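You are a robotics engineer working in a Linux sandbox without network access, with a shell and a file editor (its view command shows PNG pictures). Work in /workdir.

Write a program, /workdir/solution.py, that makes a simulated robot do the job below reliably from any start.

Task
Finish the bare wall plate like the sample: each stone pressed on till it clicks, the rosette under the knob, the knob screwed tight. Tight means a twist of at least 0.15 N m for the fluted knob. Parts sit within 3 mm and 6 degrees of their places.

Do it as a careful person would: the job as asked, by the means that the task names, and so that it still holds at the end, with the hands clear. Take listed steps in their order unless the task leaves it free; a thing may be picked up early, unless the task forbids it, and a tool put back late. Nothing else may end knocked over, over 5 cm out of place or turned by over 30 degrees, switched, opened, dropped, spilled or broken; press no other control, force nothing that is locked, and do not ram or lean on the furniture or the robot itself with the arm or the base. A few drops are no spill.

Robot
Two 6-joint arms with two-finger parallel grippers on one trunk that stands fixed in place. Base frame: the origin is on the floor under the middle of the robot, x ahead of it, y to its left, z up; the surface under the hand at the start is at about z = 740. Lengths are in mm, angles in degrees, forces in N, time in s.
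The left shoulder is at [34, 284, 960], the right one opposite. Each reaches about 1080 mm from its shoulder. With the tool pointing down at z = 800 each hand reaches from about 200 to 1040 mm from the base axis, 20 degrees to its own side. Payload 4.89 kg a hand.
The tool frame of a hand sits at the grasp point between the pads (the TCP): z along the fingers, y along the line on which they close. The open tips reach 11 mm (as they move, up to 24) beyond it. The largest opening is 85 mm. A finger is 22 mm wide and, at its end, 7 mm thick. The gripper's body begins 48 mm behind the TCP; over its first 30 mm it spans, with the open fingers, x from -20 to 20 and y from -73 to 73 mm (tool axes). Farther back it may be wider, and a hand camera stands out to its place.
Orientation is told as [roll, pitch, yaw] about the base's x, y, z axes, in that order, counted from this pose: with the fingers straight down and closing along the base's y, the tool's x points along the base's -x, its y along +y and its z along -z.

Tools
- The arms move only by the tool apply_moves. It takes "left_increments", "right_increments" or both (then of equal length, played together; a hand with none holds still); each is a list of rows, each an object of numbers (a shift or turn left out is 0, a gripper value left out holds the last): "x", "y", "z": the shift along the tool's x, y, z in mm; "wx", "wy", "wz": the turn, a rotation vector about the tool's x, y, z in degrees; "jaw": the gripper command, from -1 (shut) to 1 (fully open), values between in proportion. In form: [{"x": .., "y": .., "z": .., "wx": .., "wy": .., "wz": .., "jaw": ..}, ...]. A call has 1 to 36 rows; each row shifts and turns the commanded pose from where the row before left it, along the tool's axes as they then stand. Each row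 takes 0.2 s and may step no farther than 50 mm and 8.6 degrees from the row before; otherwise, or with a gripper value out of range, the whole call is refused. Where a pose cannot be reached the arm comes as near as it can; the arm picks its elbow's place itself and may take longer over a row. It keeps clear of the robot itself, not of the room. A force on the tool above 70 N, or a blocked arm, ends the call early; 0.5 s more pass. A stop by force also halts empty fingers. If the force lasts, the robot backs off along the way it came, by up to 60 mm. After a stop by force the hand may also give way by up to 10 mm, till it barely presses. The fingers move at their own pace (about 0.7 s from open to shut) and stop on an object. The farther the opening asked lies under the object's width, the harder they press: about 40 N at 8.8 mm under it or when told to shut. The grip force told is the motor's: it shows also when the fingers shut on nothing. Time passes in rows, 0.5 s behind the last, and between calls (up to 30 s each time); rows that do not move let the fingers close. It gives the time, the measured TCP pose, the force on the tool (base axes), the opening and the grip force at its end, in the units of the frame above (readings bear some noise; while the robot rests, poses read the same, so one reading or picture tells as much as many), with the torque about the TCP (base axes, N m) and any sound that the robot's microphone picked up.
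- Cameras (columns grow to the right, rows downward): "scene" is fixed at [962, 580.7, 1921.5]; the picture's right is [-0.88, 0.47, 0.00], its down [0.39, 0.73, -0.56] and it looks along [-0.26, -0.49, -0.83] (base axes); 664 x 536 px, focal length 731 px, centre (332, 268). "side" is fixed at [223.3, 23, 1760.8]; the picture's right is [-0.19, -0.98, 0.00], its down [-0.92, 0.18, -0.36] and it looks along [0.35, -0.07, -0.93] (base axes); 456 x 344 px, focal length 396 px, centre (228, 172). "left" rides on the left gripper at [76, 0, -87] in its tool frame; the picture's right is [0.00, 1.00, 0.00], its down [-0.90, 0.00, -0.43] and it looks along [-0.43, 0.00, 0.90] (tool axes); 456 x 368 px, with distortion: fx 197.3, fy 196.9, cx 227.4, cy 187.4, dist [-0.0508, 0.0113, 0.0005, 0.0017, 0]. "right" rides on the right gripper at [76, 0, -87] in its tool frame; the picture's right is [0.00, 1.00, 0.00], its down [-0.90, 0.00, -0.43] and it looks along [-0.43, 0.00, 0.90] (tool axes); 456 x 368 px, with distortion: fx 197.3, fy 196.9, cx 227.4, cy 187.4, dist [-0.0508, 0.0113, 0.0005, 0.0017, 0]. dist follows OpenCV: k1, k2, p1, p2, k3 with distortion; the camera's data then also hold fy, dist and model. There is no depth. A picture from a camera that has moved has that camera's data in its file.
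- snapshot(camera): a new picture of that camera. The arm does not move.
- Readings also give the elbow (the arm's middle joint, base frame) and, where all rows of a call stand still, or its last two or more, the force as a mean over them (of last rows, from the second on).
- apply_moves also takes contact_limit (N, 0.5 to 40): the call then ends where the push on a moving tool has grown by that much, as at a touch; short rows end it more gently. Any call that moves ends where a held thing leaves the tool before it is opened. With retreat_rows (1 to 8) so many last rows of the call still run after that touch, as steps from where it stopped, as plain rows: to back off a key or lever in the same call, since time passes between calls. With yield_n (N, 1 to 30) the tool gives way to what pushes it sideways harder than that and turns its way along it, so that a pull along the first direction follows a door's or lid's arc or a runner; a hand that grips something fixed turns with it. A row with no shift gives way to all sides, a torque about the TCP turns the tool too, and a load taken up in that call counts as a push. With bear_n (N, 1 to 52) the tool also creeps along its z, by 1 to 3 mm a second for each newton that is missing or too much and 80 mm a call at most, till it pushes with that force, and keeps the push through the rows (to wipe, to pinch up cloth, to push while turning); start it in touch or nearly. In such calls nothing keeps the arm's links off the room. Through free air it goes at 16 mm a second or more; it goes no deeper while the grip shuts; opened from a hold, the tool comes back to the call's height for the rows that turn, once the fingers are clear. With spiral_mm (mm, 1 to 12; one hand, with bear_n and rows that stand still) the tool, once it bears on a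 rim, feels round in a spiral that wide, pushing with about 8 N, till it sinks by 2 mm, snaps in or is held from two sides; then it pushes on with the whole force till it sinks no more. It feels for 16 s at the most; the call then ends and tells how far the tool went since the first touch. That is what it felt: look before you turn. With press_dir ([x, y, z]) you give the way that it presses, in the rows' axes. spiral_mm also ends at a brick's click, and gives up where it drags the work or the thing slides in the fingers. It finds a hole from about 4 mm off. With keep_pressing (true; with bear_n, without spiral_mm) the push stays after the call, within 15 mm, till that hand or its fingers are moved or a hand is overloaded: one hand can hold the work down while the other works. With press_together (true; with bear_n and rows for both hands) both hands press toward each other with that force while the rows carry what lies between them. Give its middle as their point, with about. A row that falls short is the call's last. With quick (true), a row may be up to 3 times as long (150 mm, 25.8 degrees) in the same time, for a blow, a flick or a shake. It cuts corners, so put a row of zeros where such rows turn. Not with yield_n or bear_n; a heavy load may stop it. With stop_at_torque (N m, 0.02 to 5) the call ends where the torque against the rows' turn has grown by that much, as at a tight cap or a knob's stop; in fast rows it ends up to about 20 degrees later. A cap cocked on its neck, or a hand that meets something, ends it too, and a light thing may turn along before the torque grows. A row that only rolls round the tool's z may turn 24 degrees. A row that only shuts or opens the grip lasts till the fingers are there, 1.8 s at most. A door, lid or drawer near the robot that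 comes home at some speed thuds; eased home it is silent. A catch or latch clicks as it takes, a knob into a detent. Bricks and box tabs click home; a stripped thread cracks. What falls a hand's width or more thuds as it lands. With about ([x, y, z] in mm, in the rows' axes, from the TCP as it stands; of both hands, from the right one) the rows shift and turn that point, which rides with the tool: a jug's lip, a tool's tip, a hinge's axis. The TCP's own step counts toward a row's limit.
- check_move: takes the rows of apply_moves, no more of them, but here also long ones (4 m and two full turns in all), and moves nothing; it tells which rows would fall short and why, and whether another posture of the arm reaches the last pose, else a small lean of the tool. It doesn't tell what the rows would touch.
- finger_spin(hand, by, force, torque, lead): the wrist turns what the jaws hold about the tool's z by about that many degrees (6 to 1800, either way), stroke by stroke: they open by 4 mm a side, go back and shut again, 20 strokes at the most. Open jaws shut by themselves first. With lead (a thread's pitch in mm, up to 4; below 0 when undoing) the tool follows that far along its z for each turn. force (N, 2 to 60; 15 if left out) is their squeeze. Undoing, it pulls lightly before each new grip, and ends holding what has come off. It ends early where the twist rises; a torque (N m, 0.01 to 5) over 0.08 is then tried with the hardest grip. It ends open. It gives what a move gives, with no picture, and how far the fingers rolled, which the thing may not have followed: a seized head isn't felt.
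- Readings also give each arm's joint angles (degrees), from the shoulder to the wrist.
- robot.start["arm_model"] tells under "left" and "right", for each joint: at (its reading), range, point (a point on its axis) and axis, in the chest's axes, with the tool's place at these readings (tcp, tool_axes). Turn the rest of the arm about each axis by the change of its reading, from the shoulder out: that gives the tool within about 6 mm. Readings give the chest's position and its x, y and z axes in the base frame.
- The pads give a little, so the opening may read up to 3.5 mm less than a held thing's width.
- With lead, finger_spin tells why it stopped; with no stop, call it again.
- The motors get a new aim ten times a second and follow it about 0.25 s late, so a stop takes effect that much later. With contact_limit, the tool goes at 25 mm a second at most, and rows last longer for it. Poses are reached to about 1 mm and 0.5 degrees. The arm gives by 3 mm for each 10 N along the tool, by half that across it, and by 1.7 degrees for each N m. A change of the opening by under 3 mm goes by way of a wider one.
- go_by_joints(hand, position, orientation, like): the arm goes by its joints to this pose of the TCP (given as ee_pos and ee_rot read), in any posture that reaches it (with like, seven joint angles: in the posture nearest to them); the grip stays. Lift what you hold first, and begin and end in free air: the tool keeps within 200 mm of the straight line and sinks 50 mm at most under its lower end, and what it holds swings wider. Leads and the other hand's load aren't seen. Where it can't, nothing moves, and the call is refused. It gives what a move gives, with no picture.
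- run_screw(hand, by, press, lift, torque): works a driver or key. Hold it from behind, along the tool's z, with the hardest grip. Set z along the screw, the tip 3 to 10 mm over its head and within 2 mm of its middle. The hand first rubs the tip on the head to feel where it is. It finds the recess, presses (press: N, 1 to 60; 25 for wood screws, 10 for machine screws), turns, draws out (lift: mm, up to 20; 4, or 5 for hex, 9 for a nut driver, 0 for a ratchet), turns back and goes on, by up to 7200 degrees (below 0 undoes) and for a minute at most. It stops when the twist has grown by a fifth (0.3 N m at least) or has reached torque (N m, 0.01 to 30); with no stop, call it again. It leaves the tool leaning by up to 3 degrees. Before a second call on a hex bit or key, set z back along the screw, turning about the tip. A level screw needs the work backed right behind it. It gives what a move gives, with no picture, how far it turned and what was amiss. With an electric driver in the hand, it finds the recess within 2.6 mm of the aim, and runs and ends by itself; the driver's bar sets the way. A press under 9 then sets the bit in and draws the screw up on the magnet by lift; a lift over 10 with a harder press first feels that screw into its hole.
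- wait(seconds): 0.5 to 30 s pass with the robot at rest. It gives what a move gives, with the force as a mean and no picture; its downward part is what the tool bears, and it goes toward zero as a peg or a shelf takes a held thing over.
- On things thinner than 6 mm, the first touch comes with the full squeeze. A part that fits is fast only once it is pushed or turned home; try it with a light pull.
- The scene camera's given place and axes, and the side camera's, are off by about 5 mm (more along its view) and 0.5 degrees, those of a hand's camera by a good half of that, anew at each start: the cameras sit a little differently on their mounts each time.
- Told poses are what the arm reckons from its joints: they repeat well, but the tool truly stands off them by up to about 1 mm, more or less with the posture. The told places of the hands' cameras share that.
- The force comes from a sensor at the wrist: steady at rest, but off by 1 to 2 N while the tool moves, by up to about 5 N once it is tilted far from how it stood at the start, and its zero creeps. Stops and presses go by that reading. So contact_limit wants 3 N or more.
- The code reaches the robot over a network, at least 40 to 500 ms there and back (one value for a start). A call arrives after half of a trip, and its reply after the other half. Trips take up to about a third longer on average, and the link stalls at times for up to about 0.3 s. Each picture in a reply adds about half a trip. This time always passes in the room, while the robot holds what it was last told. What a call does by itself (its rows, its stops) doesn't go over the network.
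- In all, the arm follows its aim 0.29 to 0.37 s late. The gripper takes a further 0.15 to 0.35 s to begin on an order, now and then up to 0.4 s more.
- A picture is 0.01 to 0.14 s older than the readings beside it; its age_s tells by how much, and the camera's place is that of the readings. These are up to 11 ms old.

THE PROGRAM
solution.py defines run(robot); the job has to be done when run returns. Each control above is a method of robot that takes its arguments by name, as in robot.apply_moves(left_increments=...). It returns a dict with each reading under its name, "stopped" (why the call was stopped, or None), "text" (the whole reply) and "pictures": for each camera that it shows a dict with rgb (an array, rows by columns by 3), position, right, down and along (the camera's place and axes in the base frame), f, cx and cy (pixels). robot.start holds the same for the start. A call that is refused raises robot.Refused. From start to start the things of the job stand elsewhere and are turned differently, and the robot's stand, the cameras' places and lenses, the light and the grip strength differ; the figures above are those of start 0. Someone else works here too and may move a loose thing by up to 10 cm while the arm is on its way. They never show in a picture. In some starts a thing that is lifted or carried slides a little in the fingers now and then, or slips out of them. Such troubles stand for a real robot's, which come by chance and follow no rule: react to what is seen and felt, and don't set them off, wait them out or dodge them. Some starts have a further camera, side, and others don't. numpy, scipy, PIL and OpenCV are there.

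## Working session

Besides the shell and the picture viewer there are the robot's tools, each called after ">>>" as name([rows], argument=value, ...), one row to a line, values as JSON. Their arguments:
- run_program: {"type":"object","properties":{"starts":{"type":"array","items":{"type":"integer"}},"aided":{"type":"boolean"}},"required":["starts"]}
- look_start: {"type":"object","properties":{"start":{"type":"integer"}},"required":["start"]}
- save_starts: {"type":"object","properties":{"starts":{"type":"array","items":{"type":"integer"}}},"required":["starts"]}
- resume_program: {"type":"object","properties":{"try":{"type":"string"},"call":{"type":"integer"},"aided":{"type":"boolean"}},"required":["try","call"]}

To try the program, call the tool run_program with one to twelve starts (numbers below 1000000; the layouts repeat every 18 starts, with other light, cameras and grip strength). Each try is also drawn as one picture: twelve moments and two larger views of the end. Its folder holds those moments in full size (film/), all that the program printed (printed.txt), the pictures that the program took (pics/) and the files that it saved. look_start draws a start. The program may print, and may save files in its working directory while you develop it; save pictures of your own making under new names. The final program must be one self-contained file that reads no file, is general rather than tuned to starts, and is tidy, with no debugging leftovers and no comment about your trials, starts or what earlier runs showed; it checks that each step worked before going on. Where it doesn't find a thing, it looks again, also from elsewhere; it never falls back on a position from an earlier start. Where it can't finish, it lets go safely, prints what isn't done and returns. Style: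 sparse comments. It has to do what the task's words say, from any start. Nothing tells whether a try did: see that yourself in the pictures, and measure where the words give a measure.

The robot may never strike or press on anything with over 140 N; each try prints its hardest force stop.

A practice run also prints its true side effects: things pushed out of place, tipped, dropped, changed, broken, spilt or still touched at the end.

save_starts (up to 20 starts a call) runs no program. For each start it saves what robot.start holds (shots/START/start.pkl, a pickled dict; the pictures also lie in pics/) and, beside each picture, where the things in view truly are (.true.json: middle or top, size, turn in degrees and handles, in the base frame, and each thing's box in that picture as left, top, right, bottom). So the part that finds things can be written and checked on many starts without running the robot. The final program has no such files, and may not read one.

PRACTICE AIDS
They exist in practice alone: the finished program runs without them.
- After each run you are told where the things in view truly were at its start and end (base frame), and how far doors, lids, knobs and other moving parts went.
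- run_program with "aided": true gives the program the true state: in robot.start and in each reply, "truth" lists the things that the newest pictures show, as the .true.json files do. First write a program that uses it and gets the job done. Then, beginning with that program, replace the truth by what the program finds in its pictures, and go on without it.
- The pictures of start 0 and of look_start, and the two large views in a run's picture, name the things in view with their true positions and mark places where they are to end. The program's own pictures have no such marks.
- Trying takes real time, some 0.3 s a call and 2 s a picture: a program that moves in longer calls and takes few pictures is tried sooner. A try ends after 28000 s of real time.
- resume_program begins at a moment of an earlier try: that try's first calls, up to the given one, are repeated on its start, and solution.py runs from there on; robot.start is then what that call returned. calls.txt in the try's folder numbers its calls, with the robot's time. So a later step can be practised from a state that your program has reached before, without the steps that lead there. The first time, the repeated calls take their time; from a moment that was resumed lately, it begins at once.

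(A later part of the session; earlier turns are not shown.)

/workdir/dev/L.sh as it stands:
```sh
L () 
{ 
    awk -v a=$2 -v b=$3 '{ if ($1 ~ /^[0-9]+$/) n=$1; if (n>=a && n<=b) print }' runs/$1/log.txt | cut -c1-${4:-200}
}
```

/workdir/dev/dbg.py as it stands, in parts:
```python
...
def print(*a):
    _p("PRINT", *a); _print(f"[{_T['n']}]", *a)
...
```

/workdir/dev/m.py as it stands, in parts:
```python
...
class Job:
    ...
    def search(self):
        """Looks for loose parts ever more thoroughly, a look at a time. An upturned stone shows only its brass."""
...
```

>>> run_program(starts=[100,101,102,103,104,105,106,107,108,109,110,111])

```text
start 100: the program ran to its end; ended at 641 s after 301 calls; force stops 0; side effects: none; picture: runs/018_start100/film.png
truly, at the start (base frame, mm): bare wall plate middle [691.0, -67.0, 753.0], turned -82.0 degrees; enamel rosette middle [470.0, 162.0, 745.0], turned 86.0 degrees; fluted knob middle [756.0, -319.0, 755.0], turned -52.0 degrees; green stone middle [612.0, 314.0, 749.0], turned 72.0 degrees; green stone middle [658.0, -284.0, 749.0], turned -10.0 degrees; green stone middle [471.0, 89.0, 749.0], turned -172.0 degrees; green stone middle [861.0, -116.0, 749.0], turned 90.0 degrees; red stone middle [491.0, -66.0, 749.0], turned 45.0 degrees; blue stone middle [773.0, 167.0, 749.0], turned -67.0 degrees; red stone middle [831.0, -281.0, 749.0], turned 137.0 degrees; blue stone middle [826.0, 155.0, 749.0], turned 178.0 degrees; red stone middle [656.0, 129.0, 749.0], turned -145.0 degrees; blue stone middle [809.0, -236.0, 749.0], turned 93.0 degrees; red stone middle [610.0, -323.0, 749.0], turned -91.0 degrees; blue stone middle [558.0, -277.0, 749.0], turned 153.0 degrees
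truly, at the end (base frame, mm): bare wall plate middle [692.0, -68.0, 753.0], turned -81.0 degrees; enamel rosette middle [691.0, -68.0, 752.0], turned 53.0 degrees; fluted knob middle [692.0, -68.0, 772.0], turned -70.0 degrees; green stone middle [685.0, -24.0, 756.0], turned 77.0 degrees; green stone middle [698.0, -113.0, 756.0], turned -5.0 degrees; green stone middle [647.0, -75.0, 756.0], turned -169.0 degrees; green stone middle [736.0, -62.0, 756.0], turned 91.0 degrees; red stone middle [704.0, -150.0, 756.0], turned 142.0 degrees; blue stone middle [625.0, -19.0, 756.0], turned -108.0 degrees; red stone middle [774.0, -56.0, 756.0], turned 141.0 degrees; blue stone middle [741.0, -2.0, 756.0], turned -114.0 degrees; red stone middle [679.0, 14.0, 756.0], turned 141.0 degrees; blue stone middle [758.0, -118.0, 756.0], turned 59.0 degrees; red stone middle [610.0, -81.0, 756.0], turned -84.0 degrees; blue stone middle [642.0, -135.0, 756.0], turned -152.0 degrees
[200] Setback: the blue part left the fingers.
[301] The plate is finished.
calls 301 real 965

start 101: the program ran to its end; ended at 625 s after 276 calls; force stops 0; side effects: none; picture: runs/018_start101/film.png
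truly, at the start (base frame, mm): bare wall plate middle [679.0, 122.0, 753.0], turned -99.0 degrees; enamel rosette middle [868.0, 19.0, 745.0], turned -112.0 degrees; fluted knob middle [803.0, -64.0, 755.0], turned 64.0 degrees; green stone middle [884.0, 306.0, 749.0], turned 180.0 degrees; green stone middle [798.0, -190.0, 749.0], turned 15.0 degrees; green stone middle [461.0, 217.0, 749.0], turned 28.0 degrees; green stone middle [864.0, -111.0, 749.0], turned 15.0 degrees; red stone middle [938.0, 324.0, 749.0], turned 58.0 degrees; blue stone middle [779.0, 359.0, 749.0], turned 121.0 degrees; red stone middle [649.0, -149.0, 749.0], turned 58.0 degrees; blue stone middle [753.0, 309.0, 749.0], turned 67.0 degrees; red stone middle [915.0, 156.0, 749.0], turned 39.0 degrees; blue stone middle [717.0, -185.0, 749.0], turned -97.0 degrees; red stone middle [640.0, -72.0, 749.0], turned 49.0 degrees; blue stone middle [857.0, -57.0, 749.0], turned 86.0 degrees
truly, at the end (base frame, mm): bare wall plate middle [678.0, 120.0, 753.0], turned -99.0 degrees; enamel rosette middle [678.0, 121.0, 752.0], turned -75.0 degrees; fluted knob middle [678.0, 120.0, 772.0], turned 39.0 degrees; green stone middle [722.0, 113.0, 756.0], turned 178.0 degrees; green stone middle [671.0, 76.0, 756.0], turned 16.0 degrees; green stone middle [633.0, 127.0, 756.0], turned 28.0 degrees; green stone middle [685.0, 165.0, 756.0], turned 13.0 degrees; red stone middle [760.0, 108.0, 756.0], turned 56.0 degrees; blue stone middle [745.0, 169.0, 756.0], turned 151.0 degrees; red stone middle [666.0, 38.0, 756.0], turned 138.0 degrees; blue stone middle [629.0, 187.0, 756.0], turned 18.0 degrees; red stone middle [596.0, 132.0, 756.0], turned 37.0 degrees; blue stone middle [611.0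, 71.0, 756.0], turned -59.0 degrees; red stone middle [690.0, 202.0, 756.0], turned -51.0 degrees; blue stone middle [727.0, 53.0, 756.0], turned 29.0 degrees
[276] The plate is finished.
calls 276 real 918

start 102: the program ran to its end; ended at 734 s after 272 calls; force stops 0; side effects: none; picture: runs/018_start102/film.png
truly, at the start (base frame, mm): bare wall plate middle [745.0, 100.0, 753.0], turned -90.0 degrees; enamel rosette middle [709.0, 312.0, 745.0], turned -37.0 degrees; fluted knob middle [829.0, -146.0, 755.0], turned 108.0 degrees; green stone middle [576.0, 98.0, 749.0], turned -130.0 degrees; green stone middle [905.0, 29.0, 749.0], turned 39.0 degrees; green stone middle [685.0, 474.0, 749.0], turned 129.0 degrees; green stone middle [516.0, -160.0, 749.0], turned -17.0 degrees; red stone middle [811.0, 451.0, 749.0], turned -78.0 degrees; blue stone middle [463.0, 335.0, 749.0], turned -109.0 degrees; red stone middle [602.0, -88.0, 749.0], turned 98.0 degrees; blue stone middle [859.0, 407.0, 749.0], turned 163.0 degrees; red stone middle [801.0, 321.0, 749.0], turned -44.0 degrees; blue stone middle [974.0, -89.0, 749.0], turned -36.0 degrees; red stone middle [908.0, 249.0, 749.0], turned -133.0 degrees; blue stone middle [929.0, -81.0, 749.0], turned 95.0 degrees
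truly, at the end (base frame, mm): bare wall plate middle [744.0, 99.0, 753.0], turned -90.0 degrees; enamel rosette middle [745.0, 98.0, 752.0], turned -67.0 degrees; fluted knob middle [744.0, 99.0, 772.0], turned 86.0 degrees; green stone middle [744.0, 144.0, 756.0], turned -128.0 degrees; green stone middle [789.0, 99.0, 756.0], turned 41.0 degrees; green stone middle [699.0, 99.0, 756.0], turned 136.0 degrees; green stone middle [744.0, 54.0, 756.0], turned -14.0 degrees; red stone middle [744.0, 16.0, 756.0], turned -169.0 degrees; blue stone middle [686.0, 158.0, 756.0], turned -157.0 degrees; red stone middle [661.0, 99.0, 756.0], turned 99.0 degrees; blue stone middle [803.0, 158.0, 756.0], turned -147.0 degrees; red stone middle [744.0, 182.0, 756.0], turned -131.0 degrees; blue stone middle [686.0, 40.0, 756.0], turned -28.0 degrees; red stone middle [827.0, 99.0, 756.0], turned -136.0 degrees; blue stone middle [803.0, 40.0, 756.0], turned 54.0 degrees
[272] The plate is finished.
calls 272 real 1106

start 103: the program ran to its end; ended at 781 s after 351 calls; force stops 0; side effects: none; picture: runs/018_start103/film.png
truly, at the start (base frame, mm): bare wall plate middle [590.0, 42.0, 753.0], turned -167.0 degrees; enamel rosette middle [867.0, 346.0, 745.0], turned 70.0 degrees; fluted knob middle [786.0, 95.0, 755.0], turned 134.0 degrees; green stone middle [777.0, 151.0, 749.0], turned -118.0 degrees; green stone middle [704.0, -255.0, 749.0], turned 113.0 degrees; green stone middle [659.0, 283.0, 749.0], turned 120.0 degrees; green stone middle [776.0, -18.0, 749.0], turned -130.0 degrees; red stone middle [826.0, 237.0, 749.0], turned -65.0 degrees; blue stone middle [584.0, 328.0, 749.0], turned 84.0 degrees; red stone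 middle [667.0, -180.0, 749.0], turned 119.0 degrees; blue stone middle [670.0, 363.0, 749.0], turned 58.0 degrees; red stone middle [541.0, 347.0, 749.0], turned -70.0 degrees; blue stone middle [766.0, -161.0, 749.0], turned 131.0 degrees; red stone middle [651.0, -292.0, 749.0], turned 131.0 degrees; blue stone middle [790.0, 29.0, 749.0], turned 138.0 degrees
truly, at the end (base frame, mm): bare wall plate middle [590.0, 41.0, 753.0], turned -167.0 degrees; enamel rosette middle [590.0, 41.0, 752.0], turned 35.0 degrees; fluted knob middle [590.0, 41.0, 772.0], turned 114.0 degrees; green stone middle [600.0, -3.0, 756.0], turned 158.0 degrees; green stone middle [546.0, 31.0, 756.0], turned 111.0 degrees; green stone middle [580.0, 85.0, 756.0], turned 115.0 degrees; green stone middle [634.0, 51.0, 756.0], turned -139.0 degrees; red stone middle [671.0, 60.0, 756.0], turned -22.0 degrees; blue stone middle [520.0, 85.0, 756.0], turned 57.0 degrees; red stone middle [608.0, -40.0, 756.0], turned -138.0 degrees; blue stone middle [634.0, 112.0, 756.0], turned 100.0 degrees; red stone middle [571.0, 122.0, 756.0], turned -145.0 degrees; blue stone middle [660.0, -3.0, 756.0], turned 100.0 degrees; red stone middle [509.0, 23.0, 756.0], turned 149.0 degrees; blue stone middle [546.0, -29.0, 756.0], turned 17.0 degrees
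[44] Setback: the green part is no longer where it was seen.
[153] Setback: the green part left the fingers.
[231] Setback: the blue part left the fingers.
[281] Setback: the rosette part left the fingers.
[351] The plate is finished.
calls 351 real 1161

start 104: the program ran to its end; ended at 736 s after 298 calls; force stops 0; side effects: none; picture: runs/018_start104/film.png
truly, at the start (base frame, mm): bare wall plate middle [789.0, -14.0, 753.0], turned -85.0 degrees; enamel rosette middle [688.0, 361.0, 745.0], turned -172.0 degrees; fluted knob middle [587.0, -102.0, 755.0], turned 140.0 degrees; green stone middle [639.0, 240.0, 749.0], turned 59.0 degrees; green stone middle [941.0, -197.0, 749.0], turned -133.0 degrees; green stone middle [580.0, 1.0, 749.0], turned 173.0 degrees; green stone middle [954.0, -23.0, 749.0], turned 107.0 degrees; red stone middle [776.0, 245.0, 749.0], turned -176.0 degrees; blue stone middle [860.0, 234.0, 749.0], turned 147.0 degrees; red stone middle [934.0, -271.0, 749.0], turned 150.0 degrees; blue stone middle [835.0, 182.0, 749.0], turned -167.0 degrees; red stone middle [590.0, 232.0, 749.0], turned -84.0 degrees; blue stone middle [855.0, -355.0, 749.0], turned 129.0 degrees; red stone middle [646.0, -282.0, 749.0], turned -146.0 degrees; blue stone middle [673.0, -200.0, 749.0], turned 46.0 degrees
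truly, at the end (base frame, mm): bare wall plate middle [789.0, -15.0, 753.0], turned -85.0 degrees; enamel rosette middle [789.0, -15.0, 752.0], turned 139.0 degrees; fluted knob middle [789.0, -15.0, 772.0], turned 115.0 degrees; green stone middle [785.0, 30.0, 756.0], turned 57.0 degrees; green stone middle [792.0, -60.0, 756.0], turned -137.0 degrees; green stone middle [744.0, -18.0, 756.0], turned 171.0 degrees; green stone middle [833.0, -11.0, 756.0], turned 88.0 degrees; red stone middle [706.0, -21.0, 756.0], turned -174.0 degrees; blue stone middle [843.0, 48.0, 756.0], turned -165.0 degrees; red stone middle [871.0, -8.0, 756.0], turned 153.0 degrees; blue stone middle [725.0, 39.0, 756.0], turned 158.0 degrees; red stone middle [782.0, 68.0, 756.0], turned -172.0 degrees; blue stone middle [852.0, -69.0, 756.0], turned 96.0 degrees; red stone middle [795.0, -97.0, 756.0], turned 0.0 degrees; blue stone middle [735.0, -78.0, 756.0], turned 122.0 degrees
[121] Setback: the blue part is no longer where it was seen.
[298] The plate is finished.
calls 298 real 1082

start 105: the program ran to its end; ended at 723 s after 369 calls; force stops 0; side effects: none; picture: runs/018_start105/film.png
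truly, at the start (base frame, mm): bare wall plate middle [645.0, 50.0, 753.0], turned -90.0 degrees; enamel rosette middle [639.0, 278.0, 745.0], turned -162.0 degrees; fluted knob middle [691.0, -108.0, 755.0], turned -75.0 degrees; green stone middle [727.0, 233.0, 749.0], turned -148.0 degrees; green stone middle [594.0, -238.0, 749.0], turned -156.0 degrees; green stone middle [484.0, 204.0, 749.0], turned -7.0 degrees; green stone middle [569.0, -293.0, 749.0], turned -169.0 degrees; red stone middle [443.0, 95.0, 749.0], turned -83.0 degrees; blue stone middle [519.0, 363.0, 749.0], turned 20.0 degrees; red stone middle [765.0, -131.0, 749.0], turned -144.0 degrees; blue stone middle [568.0, 300.0, 749.0], turned 103.0 degrees; red stone middle [465.0, 370.0, 749.0], turned -164.0 degrees; blue stone middle [580.0, -144.0, 749.0], turned 124.0 degrees; red stone middle [818.0, -98.0, 749.0], turned -99.0 degrees; blue stone middle [631.0, -153.0, 749.0], turned -28.0 degrees
truly, at the end (base frame, mm): bare wall plate middle [644.0, 49.0, 753.0], turned -90.0 degrees; enamel rosette middle [644.0, 49.0, 752.0], turned 157.0 degrees; fluted knob middle [644.0, 49.0, 772.0], turned 95.0 degrees; green stone middle [689.0, 49.0, 756.0], turned -147.0 degrees; green stone middle [599.0, 49.0, 756.0], turned -149.0 degrees; green stone middle [644.0, 94.0, 756.0], turned -7.0 degrees; green stone middle [644.0, 4.0, 756.0], turned -170.0 degrees; red stone middle [644.0, 132.0, 756.0], turned -165.0 degrees; blue stone middle [585.0, 108.0, 756.0], turned -27.0 degrees; red stone middle [644.0, -34.0, 756.0], turned -50.0 degrees; blue stone middle [703.0, 108.0, 756.0], turned 144.0 degrees; red stone middle [561.0, 49.0, 756.0], turned -163.0 degrees; blue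 stone middle [703.0, -10.0, 756.0], turned 85.0 degrees; red stone middle [727.0, 49.0, 756.0], turned -102.0 degrees; blue stone middle [585.0, -10.0, 756.0], turned -4.0 degrees
[249] Setback: the knob part left the fingers.
[281] Setback: a knob part had fallen over.
[312] Setback: a knob part had fallen over.
[369] The plate is finished.
calls 369 real 1095

start 106: the program ran to its end; ended at 624 s after 277 calls; force stops 0; side effects: none; picture: runs/018_start106/film.png
truly, at the start (base frame, mm): bare wall plate middle [683.0, 104.0, 753.0], turned 92.0 degrees; enamel rosette middle [692.0, 356.0, 745.0], turned -84.0 degrees; fluted knob middle [606.0, -144.0, 755.0], turned 31.0 degrees; green stone middle [471.0, 172.0, 749.0], turned 146.0 degrees; green stone middle [846.0, 7.0, 749.0], turned 21.0 degrees; green stone middle [891.0, 295.0, 749.0], turned 59.0 degrees; green stone middle [725.0, -84.0, 749.0], turned 106.0 degrees; red stone middle [806.0, 364.0, 749.0], turned -109.0 degrees; blue stone middle [792.0, 310.0, 749.0], turned -153.0 degrees; red stone middle [619.0, -62.0, 749.0], turned -165.0 degrees; blue stone middle [569.0, 338.0, 749.0], turned -45.0 degrees; red stone middle [564.0, 422.0, 749.0], turned -165.0 degrees; blue stone middle [748.0, -208.0, 749.0], turned -16.0 degrees; red stone middle [839.0, -64.0, 749.0], turned 70.0 degrees; blue stone middle [599.0, -231.0, 749.0], turned 150.0 degrees
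truly, at the end (base frame, mm): bare wall plate middle [684.0, 105.0, 753.0], turned 90.0 degrees; enamel rosette middle [683.0, 105.0, 752.0], turned -46.0 degrees; fluted knob middle [684.0, 105.0, 772.0], turned 11.0 degrees; green stone middle [639.0, 105.0, 756.0], turned 140.0 degrees; green stone middle [683.0, 150.0, 756.0], turned 17.0 degrees; green stone middle [729.0, 105.0, 756.0], turned 96.0 degrees; green stone middle [684.0, 60.0, 756.0], turned 107.0 degrees; red stone middle [767.0, 105.0, 756.0], turned -113.0 degrees; blue stone middle [742.0, 164.0, 756.0], turned -105.0 degrees; red stone middle [683.0, 188.0, 756.0], turned 110.0 degrees; blue stone middle [625.0, 164.0, 756.0], turned -91.0 degrees; red stone middle [601.0, 105.0, 756.0], turned -165.0 degrees; blue stone middle [742.0, 47.0, 756.0], turned -58.0 degrees; red stone middle [684.0, 22.0, 756.0], turned 155.0 degrees; blue stone middle [625.0, 47.0, 756.0], turned -156.0 degrees
[277] The plate is finished.
calls 277 real 983

start 107: the program ran to its end; ended at 660 s after 297 calls; force stops 0; side effects: none; picture: runs/018_start107/film.png
truly, at the start (base frame, mm): bare wall plate middle [790.0, 16.0, 753.0], turned -85.0 degrees; enamel rosette middle [932.0, 316.0, 745.0], turned 104.0 degrees; fluted knob middle [743.0, -337.0, 755.0], turned 3.0 degrees; green stone middle [596.0, 96.0, 749.0], turned 70.0 degrees; green stone middle [967.0, -151.0, 749.0], turned -166.0 degrees; green stone middle [864.0, 324.0, 749.0], turned 7.0 degrees; green stone middle [684.0, -204.0, 749.0], turned -72.0 degrees; red stone middle [559.0, 186.0, 749.0], turned -25.0 degrees; blue stone middle [955.0, 96.0, 749.0], turned 109.0 degrees; red stone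 middle [913.0, -203.0, 749.0], turned -111.0 degrees; blue stone middle [967.0, -44.0, 749.0], turned 151.0 degrees; red stone middle [792.0, 185.0, 749.0], turned 67.0 degrees; blue stone middle [911.0, -156.0, 749.0], turned 48.0 degrees; red stone middle [741.0, -196.0, 749.0], turned 51.0 degrees; blue stone middle [862.0, -175.0, 749.0], turned 78.0 degrees
truly, at the end (base frame, mm): bare wall plate middle [788.0, 16.0, 753.0], turned -85.0 degrees; enamel rosette middle [787.0, 16.0, 752.0], turned 72.0 degrees; fluted knob middle [788.0, 16.0, 772.0], turned -16.0 degrees; green stone middle [743.0, 12.0, 756.0], turned 71.0 degrees; green stone middle [833.0, 20.0, 756.0], turned -161.0 degrees; green stone middle [784.0, 61.0, 756.0], turned 10.0 degrees; green stone middle [791.0, -29.0, 756.0], turned -70.0 degrees; red stone middle [870.0, 23.0, 756.0], turned -18.0 degrees; blue stone middle [841.0, 79.0, 756.0], turned 157.0 degrees; red stone middle [795.0, -67.0, 756.0], turned 21.0 degrees; blue stone middle [851.0, -38.0, 756.0], turned 109.0 degrees; red stone middle [781.0, 99.0, 756.0], turned -14.0 degrees; blue stone middle [724.0, 69.0, 756.0], turned 6.0 degrees; red stone middle [705.0, 9.0, 756.0], turned 52.0 degrees; blue stone middle [734.0, -48.0, 756.0], turned 127.0 degrees
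[44] Setback: the green part is no longer where it was seen.
[297] The plate is finished.
calls 297 real 1001

start 108: the program ran to its end; ended at 698 s after 274 calls; force stops 0; side effects: none; picture: runs/018_start108/film.png
truly, at the start (base frame, mm): bare wall plate middle [647.0, -46.0, 753.0], turned -90.0 degrees; enamel rosette middle [559.0, 147.0, 745.0], turned -144.0 degrees; fluted knob middle [629.0, -347.0, 755.0], turned 160.0 degrees; green stone middle [701.0, 283.0, 749.0], turned 126.0 degrees; green stone middle [777.0, -254.0, 749.0], turned 159.0 degrees; green stone middle [737.0, 112.0, 749.0], turned 178.0 degrees; green stone middle [541.0, -260.0, 749.0], turned 90.0 degrees; red stone middle [760.0, 153.0, 749.0], turned 175.0 degrees; blue stone middle [889.0, 201.0, 749.0], turned -112.0 degrees; red stone middle [442.0, -253.0, 749.0], turned 46.0 degrees; blue stone middle [811.0, -95.0, 749.0], turned -100.0 degrees; red stone middle [518.0, 231.0, 749.0], turned 147.0 degrees; blue stone middle [453.0, 21.0, 749.0], turned 67.0 degrees; red stone middle [638.0, -260.0, 749.0], turned -170.0 degrees; blue stone middle [745.0, -383.0, 749.0], turned -118.0 degrees
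truly, at the end (base frame, mm): bare wall plate middle [646.0, -46.0, 753.0], turned -90.0 degrees; enamel rosette middle [646.0, -47.0, 752.0], turned 179.0 degrees; fluted knob middle [646.0, -46.0, 772.0], turned 145.0 degrees; green stone middle [601.0, -46.0, 756.0], turned 120.0 degrees; green stone middle [691.0, -46.0, 756.0], turned 165.0 degrees; green stone middle [646.0, -1.0, 756.0], turned 168.0 degrees; green stone middle [646.0, -91.0, 756.0], turned 84.0 degrees; red stone middle [729.0, -46.0, 756.0], turned 175.0 degrees; blue stone middle [704.0, 13.0, 756.0], turned -65.0 degrees; red stone middle [563.0, -46.0, 756.0], turned 45.0 degrees; blue stone middle [704.0, -105.0, 756.0], turned -143.0 degrees; red stone middle [645.0, 37.0, 756.0], turned 54.0 degrees; blue stone middle [587.0, -105.0, 756.0], turned 112.0 degrees; red stone middle [646.0, -129.0, 756.0], turned -79.0 degrees; blue stone middle [587.0, 13.0, 756.0], turned -164.0 degrees
[274] The plate is finished.
calls 274 real 1022

start 109: the program ran to its end; ended at 664 s after 331 calls; force stops 0; side effects: none; picture: runs/018_start109/film.png
truly, at the start (base frame, mm): bare wall plate middle [795.0, 0.0, 753.0], turned -90.0 degrees; enamel rosette middle [581.0, 57.0, 745.0], turned 116.0 degrees; fluted knob middle [632.0, -59.0, 755.0], turned -22.0 degrees; green stone middle [619.0, 176.0, 749.0], turned 92.0 degrees; green stone middle [963.0, -55.0, 749.0], turned -178.0 degrees; green stone middle [719.0, 259.0, 749.0], turned 63.0 degrees; green stone middle [636.0, -346.0, 749.0], turned 119.0 degrees; red stone middle [848.0, 371.0, 749.0], turned -23.0 degrees; blue stone middle [970.0, 249.0, 749.0], turned -38.0 degrees; red stone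 middle [958.0, -201.0, 749.0], turned 116.0 degrees; blue stone middle [817.0, 281.0, 749.0], turned -76.0 degrees; red stone middle [968.0, -8.0, 749.0], turned 48.0 degrees; blue stone middle [829.0, -204.0, 749.0], turned -46.0 degrees; red stone middle [747.0, -319.0, 749.0], turned 132.0 degrees; blue stone middle [952.0, -297.0, 749.0], turned 170.0 degrees
truly, at the end (base frame, mm): bare wall plate middle [793.0, 0.0, 753.0], turned -90.0 degrees; enamel rosette middle [793.0, 1.0, 752.0], turned 67.0 degrees; fluted knob middle [793.0, 0.0, 772.0], turned -14.0 degrees; green stone middle [748.0, 0.0, 756.0], turned 92.0 degrees; green stone middle [838.0, 0.0, 756.0], turned -179.0 degrees; green stone middle [793.0, 45.0, 756.0], turned 65.0 degrees; green stone middle [793.0, -45.0, 756.0], turned 116.0 degrees; red stone middle [794.0, 83.0, 756.0], turned -108.0 degrees; blue stone middle [852.0, 59.0, 756.0], turned 7.0 degrees; red stone middle [793.0, -83.0, 756.0], turned -151.0 degrees; blue stone middle [735.0, 59.0, 756.0], turned -117.0 degrees; red stone middle [876.0, 0.0, 756.0], turned 43.0 degrees; blue stone middle [735.0, -58.0, 756.0], turned -3.0 degrees; red stone middle [710.0, 1.0, 756.0], turned 134.0 degrees; blue stone middle [852.0, -58.0, 756.0], turned 123.0 degrees
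[247] Setback: the knob part left the fingers.
[276] Setback: a knob part lay on the plate.
[331] The plate is finished.
calls 331 real 1053

start 110: the program ran to its end; ended at 674 s after 277 calls; force stops 0; side effects: none; picture: runs/018_start110/film.png
truly, at the start (base frame, mm): bare wall plate middle [653.0, -120.0, 753.0], turned 135.0 degrees; enamel rosette middle [897.0, -10.0, 745.0], turned 166.0 degrees; fluted knob middle [748.0, -403.0, 755.0], turned -31.0 degrees; green stone middle [747.0, 131.0, 749.0], turned -170.0 degrees; green stone middle [872.0, -222.0, 749.0], turned -41.0 degrees; green stone middle [679.0, 179.0, 749.0], turned -179.0 degrees; green stone middle [924.0, -193.0, 749.0], turned -154.0 degrees; red stone middle [609.0, 105.0, 749.0], turned 36.0 degrees; blue stone middle [823.0, 247.0, 749.0], turned 168.0 degrees; red stone middle [559.0, -378.0, 749.0], turned -174.0 degrees; blue stone middle [859.0, 87.0, 749.0], turned 23.0 degrees; red stone middle [819.0, 165.0, 749.0], turned 52.0 degrees; blue stone middle [919.0, -303.0, 749.0], turned -128.0 degrees; red stone middle [979.0, -300.0, 749.0], turned 35.0 degrees; blue stone middle [571.0, -332.0, 749.0], turned 44.0 degrees
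truly, at the end (base frame, mm): bare wall plate middle [652.0, -120.0, 753.0], turned 135.0 degrees; enamel rosette middle [652.0, -119.0, 752.0], turned 157.0 degrees; fluted knob middle [652.0, -120.0, 772.0], turned -55.0 degrees; green stone middle [620.0, -88.0, 756.0], turned -167.0 degrees; green stone middle [684.0, -88.0, 756.0], turned -45.0 degrees; green stone middle [621.0, -151.0, 756.0], turned -167.0 degrees; green stone middle [684.0, -151.0, 756.0], turned -153.0 degrees; red stone middle [593.0, -61.0, 756.0], turned -6.0 degrees; blue stone middle [652.0, -37.0, 756.0], turned 76.0 degrees; red stone middle [594.0, -178.0, 756.0], turned -148.0 degrees; blue stone middle [653.0, -203.0, 756.0], turned -69.0 degrees; red stone middle [711.0, -61.0, 756.0], turned 102.0 degrees; blue stone middle [735.0, -119.0, 756.0], turned -131.0 degrees; red stone middle [711.0, -178.0, 756.0], turned -11.0 degrees; blue stone middle [569.0, -120.0, 756.0], turned 44.0 degrees
[277] The plate is finished.
calls 277 real 1007

start 111: the program ran to its end; ended at 721 s after 322 calls; force stops 0; side effects: none; picture: runs/018_start111/film.png
truly, at the start (base frame, mm): bare wall plate middle [813.0, 113.0, 753.0], turned 1.0 degrees; enamel rosette middle [638.0, 231.0, 745.0], turned 89.0 degrees; fluted knob middle [516.0, -126.0, 755.0], turned 98.0 degrees; green stone middle [654.0, 180.0, 749.0], turned -150.0 degrees; green stone middle [673.0, -77.0, 749.0], turned 169.0 degrees; green stone middle [632.0, -16.0, 749.0], turned -152.0 degrees; green stone middle [734.0, -276.0, 749.0], turned 101.0 degrees; red stone middle [846.0, 290.0, 749.0], turned -50.0 degrees; blue stone middle [788.0, 290.0, 749.0], turned 148.0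 degrees; red stone middle [902.0, -137.0, 749.0], turned 0.0 degrees; blue stone middle [963.0, 318.0, 749.0], turned 172.0 degrees; red stone middle [562.0, 224.0, 749.0], turned 167.0 degrees; blue stone middle [872.0, -45.0, 749.0], turned 37.0 degrees; red stone middle [560.0, 54.0, 749.0], turned -113.0 degrees; blue stone middle [826.0, -74.0, 749.0], turned -42.0 degrees
truly, at the end (base frame, mm): bare wall plate middle [813.0, 115.0, 753.0], turned 1.0 degrees; enamel rosette middle [813.0, 115.0, 752.0], turned 46.0 degrees; fluted knob middle [813.0, 115.0, 772.0], turned 78.0 degrees; green stone middle [812.0, 160.0, 756.0], turned -117.0 degrees; green stone middle [814.0, 70.0, 756.0], turned 115.0 degrees; green stone middle [858.0, 115.0, 756.0], turned -151.0 degrees; green stone middle [768.0, 114.0, 756.0], turned 104.0 degrees; red stone middle [896.0, 116.0, 756.0], turned -46.0 degrees; blue stone middle [871.0, 174.0, 756.0], turned -167.0 degrees; red stone middle [814.0, 32.0, 756.0], turned 87.0 degrees; blue stone middle [873.0, 57.0, 756.0], turned 148.0 degrees; red stone middle [730.0, 113.0, 756.0], turned 163.0 degrees; blue stone middle [754.0, 172.0, 756.0], turned 1.0 degrees; red stone middle [812.0, 198.0, 756.0], turned 154.0 degrees; blue stone middle [755.0, 55.0, 756.0], turned -2.0 degrees
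[263] Setback: the knob did not sit on the thread.
[322] The plate is finished.
calls 322 real 1097
```

```bash
cd /workdir; for d in runs/018_*; do echo "== $d clicks: $(grep -c "heard" $d/log.txt) sounds: $(grep -o "'heard': .*" $d/log.txt | sort | uniq -c | tr '\n' ';' | cut -c1-250)"; grep -E "spin|resists_twist " $d/log.txt | tail -2 | sed -E 's/\[[^]]*\] \[[^]]*\] F \[[^]]*\]//' | cut -c1-210; done; . dev/L.sh; L 018_start111 243 264 260
```

```text
== runs/018_start100 clicks: 12 sounds:      12 'heard': 'snap'};
284 615.1 r screw_knob/run_down/spin  Tz -0.01 w 35.6 0.0 the twist at the wrist rose to the torque asked for {'fingers rolled': 8.0, 'strokes': 2}
287 619.4 r screw_knob/run_down/resists_twist  Tz -0.2 w 23.7 34.6 STOP 3 (right hand): the torque grew by the amount asked; the commanded pose is now the measured one 
== runs/018_start101 clicks: 12 sounds:      12 'heard': 'snap'};
259 597.1 l screw_knob/run_down/spin  Tz 0.0 w 35.6 0.1 the twist at the wrist rose to the torque asked for {'fingers rolled': 10.0, 'strokes': 2}
262 601.7 l screw_knob/run_down/resists_twist  Tz -0.29 w 23.7 34.8 STOP 3 (left hand): the torque grew by the amount asked; the commanded pose is now the measured one 
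== runs/018_start102 clicks: 12 sounds:      12 'heard': 'snap'};
254 691.7 r screw_knob/run_down/spin  Tz 0.0 w 35.6 0.0 the twist at the wrist rose to the torque asked for {'fingers rolled': 181.0, 'strokes': 5}
257 701.1 r screw_knob/run_down/resists_twist  Tz -0.18 w 23.5 32.4 STOP 3 (right hand): the torque grew by the amount asked; the commanded pose is now the measured one 
== runs/018_start103 clicks: 12 sounds:      12 'heard': 'snap'};
334 752.3 l screw_knob/run_down/spin  Tz -0.03 w 35.5 0.1 the twist at the wrist rose to the torque asked for {'fingers rolled': 9.0, 'strokes': 2}
337 758.4 l screw_knob/run_down/resists_twist  Tz -0.12 w 23.7 33.4 STOP 6 (left hand): the torque grew by the amount asked; the commanded pose is now the measured one 
== runs/018_start104 clicks: 12 sounds:      12 'heard': 'snap'};
281 704.1 l screw_knob/run_down/spin  Tz -0.03 w 35.6 0.0 the twist at the wrist rose to the torque asked for {'fingers rolled': 8.0, 'strokes': 2}
284 709.2 l screw_knob/run_down/resists_twist  Tz -0.31 w 23.8 36.2 STOP 3 (left hand): the torque grew by the amount asked; the commanded pose is now the measured one 
== runs/018_start105 clicks: 12 sounds:      12 'heard': 'snap'};
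352 698.0 r screw_knob/run_down/spin  Tz -0.01 w 35.6 0.0 the twist at the wrist rose to the torque asked for {'fingers rolled': 8.0, 'strokes': 2}
355 702.4 r screw_knob/run_down/resists_twist  Tz -0.22 w 23.5 35.6 STOP 3 (right hand): the torque grew by the amount asked; the commanded pose is now the measured one 
== runs/018_start106 clicks: 12 sounds:      12 'heard': 'snap'};
260 596.7 l screw_knob/run_down/spin  Tz -0.01 w 35.2 0.1 the twist at the wrist rose to the torque asked for {'fingers rolled': 8.0, 'strokes': 2}
263 600.9 l screw_knob/run_down/resists_twist  Tz -0.29 w 23.5 43.9 STOP 3 (left hand): the torque grew by the amount asked; the commanded pose is now the measured one 
== runs/018_start107 clicks: 12 sounds:      12 'heard': 'snap'};
280 630.1 r screw_knob/run_down/spin  Tz -0.01 w 35.7 0.1 the twist at the wrist rose to the torque asked for {'fingers rolled': 26.0, 'strokes': 2}
283 637.2 r screw_knob/run_down/resists_twist  Tz -0.11 w 23.5 20.5 STOP 10 (right hand): the torque grew by the amount asked; the commanded pose is now the measured on 
== runs/018_start108 clicks: 12 sounds:      12 'heard': 'snap'};
257 660.7 r screw_knob/run_down/spin  Tz -0.01 w 35.7 0.1 the twist at the wrist rose to the torque asked for {'fingers rolled': 193.0, 'strokes': 4}
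260 671.3 r screw_knob/run_down/resists_twist  Tz -0.03 w 23.5 20.8 STOP 16 (right hand): the torque grew by the amount asked; the commanded pose is now the measured on 
== runs/018_start109 clicks: 12 sounds:      12 'heard': 'snap'};
314 637.2 l screw_knob/run_down/spin  Tz -0.01 w 35.6 0.1 the twist at the wrist rose to the torque asked for {'fingers rolled': 8.0, 'strokes': 2}
317 643.2 l screw_knob/run_down/resists_twist  Tz -0.12 w 23.5 30.2 STOP 7 (left hand): the torque grew by the amount asked; the commanded pose is now the measured one 
== runs/018_start110 clicks: 12 sounds:      12 'heard': 'snap'};
260 641.3 r screw_knob/run_down/spin  Tz 0.0 w 35.5 0.2 it turns too hard, or the strokes slip, at about 0.20 N m {'fingers rolled': 137.0, 'strokes': 4}
263 649.4 r screw_knob/run_down/resists_twist  Tz -0.1 w 23.5 20.9 STOP 12 (right hand): the torque grew by the amount asked; the commanded pose is now the measured on 
== runs/018_start111 clicks: 12 sounds:      12 'heard': 'snap'};
305 690.9 l screw_knob/run_down/spin  Tz -0.02 w 35.5 0.1 the twist at the wrist rose to the torque asked for {'fingers rolled': 9.0, 'strokes': 2}
308 696.0 l screw_knob/run_down/resists_twist  Tz -0.26 w 23.5 35.5 STOP 3 (left hand): the torque grew by the amount asked; the commanded pose is now the measured one 
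243 432.0 l pick/close_on/grip [516.6, -126.5, 770.8] [0.0, 0.3, 2.1] F [-1.0, 0.3, 0.3] Tz 0.02 w 23.5 36.2  
244 433.3 l pick/lift/rise [516.5, -126.3, 819.0] [0.0, 0.3, 2.1] F [-0.1, 0.4, -1.6] Tz -0.01 w 23.5 35.8  
245 436.3 l aim/view_plate/travel [852.4, 113.9, 819.0] [-0.1, -0.1, 0.5] F [-0.2, 0.9, -0.9] Tz 0.02 w 23.5 36.0  
246 snap left start_knob/aim/view_plate pic 60 
   PLATE 5 moved [-0.3, 0.03, 0.07] err []
   FIT aim knob moved [-1.0, -0.17] err None dz None None
247 438.2 l start_knob/come_close/travel [812.5, 113.5, 818.8] [-0.1, -0.1, 0.0] F [0.3, 0.4, -0.6] Tz 0.0 w 23.5 35.4  
248 439.9 l screw_knob/start_knob/come_close [814.5, 113.1, 799.9] [-0.1, 0.0, 0.6] F [0.6, 0.0, -0.9] Tz 0.0 w 23.5 36.2  
249 441.0 l start_knob/come_close/settle [813.7, 114.2, 799.7] [-0.1, 0.0, 0.6] F [0.2, 0.0, -0.2] Tz 0.0 w 23.5 35.8  
250 442.5 l screw_knob/start_knob [812.8, 113.2, 796.0] [0.3, 0.3, 0.1] F [-0.7, -0.1, 0.5] Tz 0.01 w 23.5 35.7 STOP 1 (left hand): the force on the tool changed by as much as was asked; the commanded pose now li 
251 443.6 l start_knob/lift/rise [813.7, 113.5, 819.2] [-0.1, 0.0, 0.1] F [-0.4, 1.0, -0.6] Tz 0.0 w 23.5 35.4  
252 444.8 l aim/view_plate/travel [851.6, 113.8, 819.4] [-0.1, 0.0, 0.5] F [-0.3, 0.6, -0.6] Tz -0.01 w 23.5 35.2  
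253 snap left start_knob/aim/view_plate pic 61 
   PLATE 5 moved [-0.38, 0.08, -0.1] err []
   FIT aim knob moved [-0.61, 0.28] err None dz None None
254 446.6 l start_knob/come_close/travel [813.2, 113.4, 818.6] [0.2, 0.1, 0.1] F [0.5, 0.3, -1.0] Tz 0.0 w 23.5 36.0  
255 448.4 l screw_knob/start_knob/come_close [814.3, 113.9, 799.8] [0.2, 0.1, 0.6] F [0.4, 0.5, -0.3] Tz 0.01 w 23.5 35.9  
256 449.7 l screw_knob/start_knob [814.1, 114.1, 798.3] [-0.2, -0.1, 0.6] F [0.5, 0.1, 1.0] Tz 0.01 w 23.5 36.4 STOP 1 (left hand): the force on the tool changed by as much as was asked; the commanded pose now li 
257 450.9 l start_knob/lift/rise [814.0, 114.2, 818.8] [0.2, 0.2, 0.6] F [0.0, 0.7, -1.0] Tz 0.01 w 23.5 35.2  
258 452.1 l aim/view_plate/travel [851.7, 113.4, 819.8] [-0.2, -0.1, 0.0] F [-0.4, 0.1, -0.7] Tz 0.02 w 23.5 35.7  
259 snap left start_knob/aim/view_plate pic 62 
   PLATE 5 moved [0.2, 0.02, 0.02] err []
   FIT aim knob moved [0.46, 0.37] err None dz None None
260 454.1 l start_knob/come_close/travel [813.5, 112.7, 818.1] [0.2, -0.1, 0.6] F [0.6, 0.1, -0.7] Tz -0.01 w 23.5 36.0  
261 455.8 l screw_knob/start_knob/come_close [813.2, 113.2, 800.0] [0.2, -0.1, 0.6] F [0.1, 0.7, -0.2] Tz 0.0 w 23.5 36.1  
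262 457.2 l screw_knob/start_knob [812.9, 113.7, 796.2] [0.1, 0.1, 0.1] F [-0.4, 0.0, 1.4] Tz -0.02 w 23.5 35.5 STOP 1 (left hand): the force on the tool changed by as much as was asked; the commanded pose now li 
263 458.4 l start_knob/lift/rise [813.5, 114.0, 819.9] [-0.3, -0.1, 0.1] F [-0.6, 1.0, -1.6] Tz 0.0 w 23.5 35.4  
PRINT Setback: the knob did not sit on the thread.
264 460.4 l recover/set_down/travel [691.4, -40.2, 818.1] [0.1, 0.3, 1.7] F [0.5, 0.1, -1.5] Tz 0.01 w 23.5 35.3  
```

View /workdir/runs/018_start109/film.png

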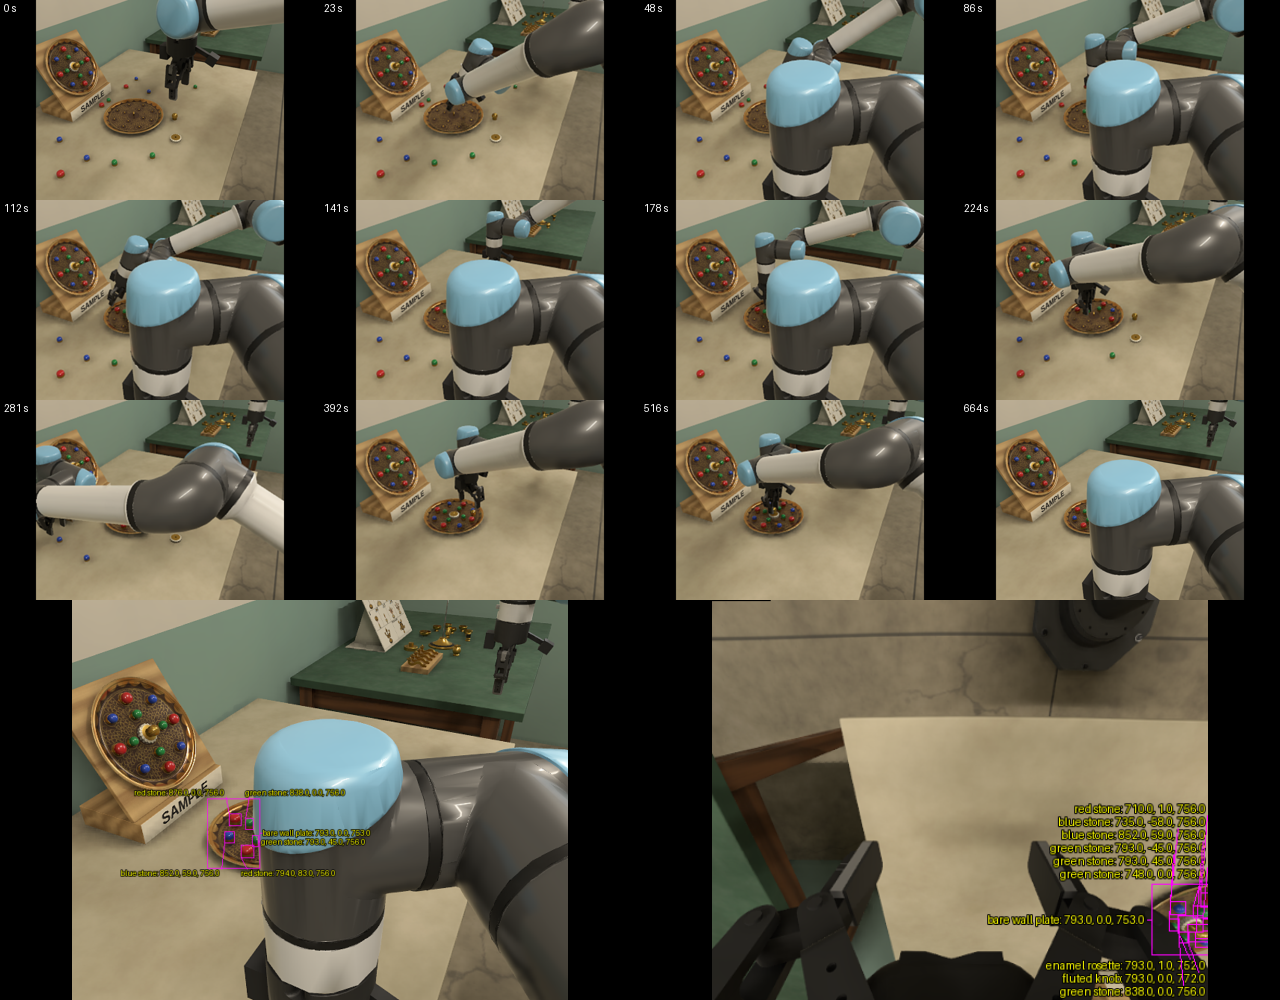

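```bash
cd /workdir; cat > dev/t45.py <<'E'
import glob,re,ast
for f in sorted(glob.glob('/workdir/runs/01[3-9]*/log.txt')+glob.glob('/workdir/runs/02*/log.txt')):
    z0=None; out=[]; g=None; sp=[]
    for l in open(f):
        m=re.match(r"\d+ [\d.]+ [lr] (\S+) (\[.*?\]) (\[.*?\]) F (\[.*?\]) Tz (\S+) w (\S+) (\S+) (.*)",l)
        if not m: continue
        who,p=m[1],ast.literal_eval(m[2])
        if who=='pick/close_on/grip': z0=p[2]; g=m[7]
        if who.endswith('screw_knob/start_knob'): out.append(round(p[2]-z0,1))
        if who.endswith('spin') and "fingers rolled" in l: sp.append(int(float(re.search(r"rolled': ([-\d.]+)",l)[1])))
        if who.endswith('resists_twist'): sp.append('T'+m[5]+'@'+m[8][5:7].strip())
    print(f.split('/')[-2],g,out,sp)
E
python3 dev/t45.py; . dev/L.sh; L 018_start108 250 262 250
```

```text
013_start1 22.8 [24.1] [720, 720, 720, 26, 'T-0.18@3']
013_start10 36.7 [24.2] [720, 720, 720, 9, 'T-0.21@3']
013_start12 31.2 [24.0] [720, 720, 720, 8, 'T-0.24@3']
013_start14 21.7 [24.1] [720, 720, 720, 8, 'T-0.18@6']
013_start15 31.9 [] []
013_start16 31.3 [] []
013_start17 35.2 [23.7] [720, 720, 720, 9, 'T-0.25@3']
013_start6 43.9 [24.0] [720, 720, 720, 8, 'T-0.21@3']
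014_start1 None [] []
015_start15 32.2 [24.0] [720, 720, 720, 8, 'T-0.05@5']
015_start16 31.9 [] []
015_start21 20.0 [] []
015_start23 23.0 [24.2] [720, 720, 720, 131, 'T-0.11@4']
015_start25 26.1 [23.9] [720, 720, 720, 9, 'T-0.18@3']
015_start26 23.8 [24.2] [720, 720, 720, 479, 'T-0.15@3']
015_start29 36.4 [25.2] [340, 0, 0, 0, 0, 0, 0, 0, 0, 0, 0, 0, 0, 0]
015_start31 26.7 [24.2] [720, 720, 720, 8, 'T-0.02@4']
016_start20 31.7 [] []
016_start22 32.7 [24.1] [720, -720, -196, -172, -640]
016_start24 34.0 [25.7, 25.6, 25.7, 23.9] [720, -720, -377, -142, -162]
016_start27 30.6 [25.8, 25.7, 25.5, 26.1, 25.8, 25.4, 25.5, 25.6, 25.5, 25.7, 25.6, 25.4, 25.9, 25.9, 25.7, 23.9, 23.8] [720, -720, -130, 720, 720, 720, 8, 'T-0.18@3']
016_start28 29.9 [25.5, 24.8, 24.3] [130, 720, 720, 720, 7]
016_start32 23.6 [23.9, 23.6] [720, -720, -670, -180, 720, 720, 720, 171, 'T-0.05@7']
017_start20 32.2 [] []
017_start22 32.8 [24.4, 24.1] [720, -720, -720, 720, 720, 720, 8, 'T-0.2@3']
017_start24 33.8 [23.8] [720, -720, -213, 720, 720, 720, 26, 'T-0.22@3']
017_start27 31.3 [] []
017_start33 37.7 [24.0] [720, -720, -187, 720, 720, 720, 9, 'T-0.21@3']
017_start34 25.2 [24.0, 24.0] [720, -720, -720, 720, 720, 720, 8, 'T-0.13@9']
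018_start100 34.7 [24.1] [720, 720, 720, 8, 'T-0.2@3']
018_start101 34.7 [23.9] [720, 720, 720, 10, 'T-0.29@3']
018_start102 32.7 [23.8] [720, 720, 720, 181, 'T-0.18@3']
018_start103 33.5 [24.1] [720, 720, 720, 9, 'T-0.12@6']
018_start104 36.4 [23.8] [720, 720, 720, 8, 'T-0.31@3']
018_start105 35.9 [24.3] [720, 720, 720, 8, 'T-0.22@3']
018_start106 43.9 [24.2] [720, 720, 720, 8, 'T-0.29@3']
018_start107 20.2 [23.9] [720, 720, 720, 26, 'T-0.11@10']
018_start108 20.8 [23.7] [720, 720, 720, 193, 'T-0.03@16']
018_start109 29.9 [24.2] [720, 720, 720, 8, 'T-0.12@7']
018_start110 20.8 [24.0] [720, 720, 720, 137, 'T-0.1@12']
018_start111 35.9 [25.2, 27.5, 25.4, 23.9] [720, 720, 720, 9, 'T-0.26@3']
250 473.7 r screw_knob/start_knob [645.7, -46.1, 795.1] [0.1, -0.2, 2.6] F [0.3, 0.5, 0.7] Tz -0.02 w 24.1 20.9 STOP 1 (right hand): the force on the tool changed by as much as was asked; the commanded pose now l 
251 524.8 r screw_knob/run_down/spin [645.5, -46.1, 794.9] [0.5, -0.5, 2.8] F [-0.2, 0.5, 0.5] Tz -0.02 w 36.0 0.1  {'fingers rolled': 720.0, 'strokes': 6}
252 526.1 r screw_knob/run_down [645.8, -46.1, 792.8] [0.4, 0.2, 2.3] F [-0.2, 0.2, 0.6] Tz -0.01 w 36.0 0.2  
253 577.1 r screw_knob/run_down/spin [645.2, -46.2, 791.9] [1.0, -0.2, 2.1] F [-0.1, 0.1, 0.8] Tz -0.02 w 35.7 0.0  {'fingers rolled': 720.0, 'strokes': 6}
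254 578.4 r screw_knob/run_down [646.7, -45.7, 790.7] [-0.1, 0.0, 2.6] F [-0.2, 0.6, 0.8] Tz -0.02 w 35.7 0.1  
255 629.7 r screw_knob/run_down/spin [645.8, -46.0, 790.1] [0.2, 0.4, 2.8] F [-0.4, 0.8, 1.0] Tz -0.02 w 35.7 0.0  {'fingers rolled': 720.0, 'strokes': 6}
256 630.9 r screw_knob/run_down [645.7, -45.9, 788.7] [-0.1, 0.0, 2.6] F [-0.5, 0.2, 0.8] Tz -0.02 w 35.7 0.2  
257 660.7 r screw_knob/run_down/spin [645.5, -45.8, 788.3] [-0.1, 0.2, -28.5] F [-0.1, 0.4, 0.7] Tz -0.01 w 35.7 0.1 the twist at the wrist rose to the torque asked for {'fingers rolled': 193.0, 'strokes': 4}
258 662.8 r screw_knob/run_down [645.4, -45.8, 788.3] [-0.1, 0.2, 2.8] F [0.0, 0.4, 0.8] Tz -0.02 w 35.7 0.0  
259 664.6 r run_down/resists_twist/grip [645.4, -45.8, 788.3] [-0.1, 0.2, 2.8] F [0.1, 0.2, 0.9] Tz -0.03 w 24.1 21.3  
260 671.3 r screw_knob/run_down/resists_twist [645.4, -45.8, 788.3] [-0.1, 0.2, -12.2] F [-0.2, 0.4, 1.1] Tz -0.03 w 23.5 20.8 STOP 16 (right hand): the torque grew by the amount asked; the commanded pose is now the measured on 
261 673.1 r run_down/resists_twist/grip [645.4, -45.8, 788.3] [-0.1, 0.2, -12.2] F [0.1, 0.5, 0.9] Tz -0.01 w 30.7 0.0  
262 674.4 r screw_knob/rise [645.2, -46.3, 831.1] [-0.1, 0.2, -12.2] F [0.6, 0.5, 0.8] Tz -0.03 w 30.7 0.0  
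```

```bash
cd /workdir; tail -22 runs/018_start110/calls.txt | cut -c1-140; cat > solution.py <<'E'
def run(robot):
    def yaw():
        t = robot.snapshot(camera="right").get("truth", [])
        return [(x["name"][:6], x["yaw"]) for x in t if x["name"] in ("fluted knob", "bare wall plate")]
    r = robot.apply_moves(right_increments=[{"jaw": -1}, {}, {}])
    print("grip", r["right_gripper_force"], r["right_torque"][2], yaw())
    for sign, n in ((1, 14), (-1, 24)):
        out = []
        for k in range(n):
            r = robot.apply_moves(right_increments=[{"wz": 0.7 * sign}, {}, {}])
            out.append(r["right_torque"][2])
            if k % 7 == 6 or k == n - 1:
                print(sign, k, out, r["right_ee_rot"][2], yaw()); out = []
    robot.apply_moves(right_increments=[{"jaw": -0.2}, {}, {}])
E
```

```text
256 554.5 s finger_spin
257 555.6 s apply_moves
258 608.2 s finger_spin
259 609.4 s apply_moves
260 641.3 s finger_spin
261 642.4 s apply_moves
262 644.1 s apply_moves
263 649.4 s apply_moves
264 651.2 s apply_moves
265 652.3 s apply_moves
266 654.3 s apply_moves
267 654.6 s snapshot
268 658.1 s apply_moves
269 658.4 s snapshot
270 661.5 s apply_moves
271 661.8 s snapshot
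272 665.1 s apply_moves
273 665.3 s snapshot
274 668.6 s apply_moves
275 668.8 s snapshot
276 670.3 s apply_moves
277 673.5 s apply_moves
```

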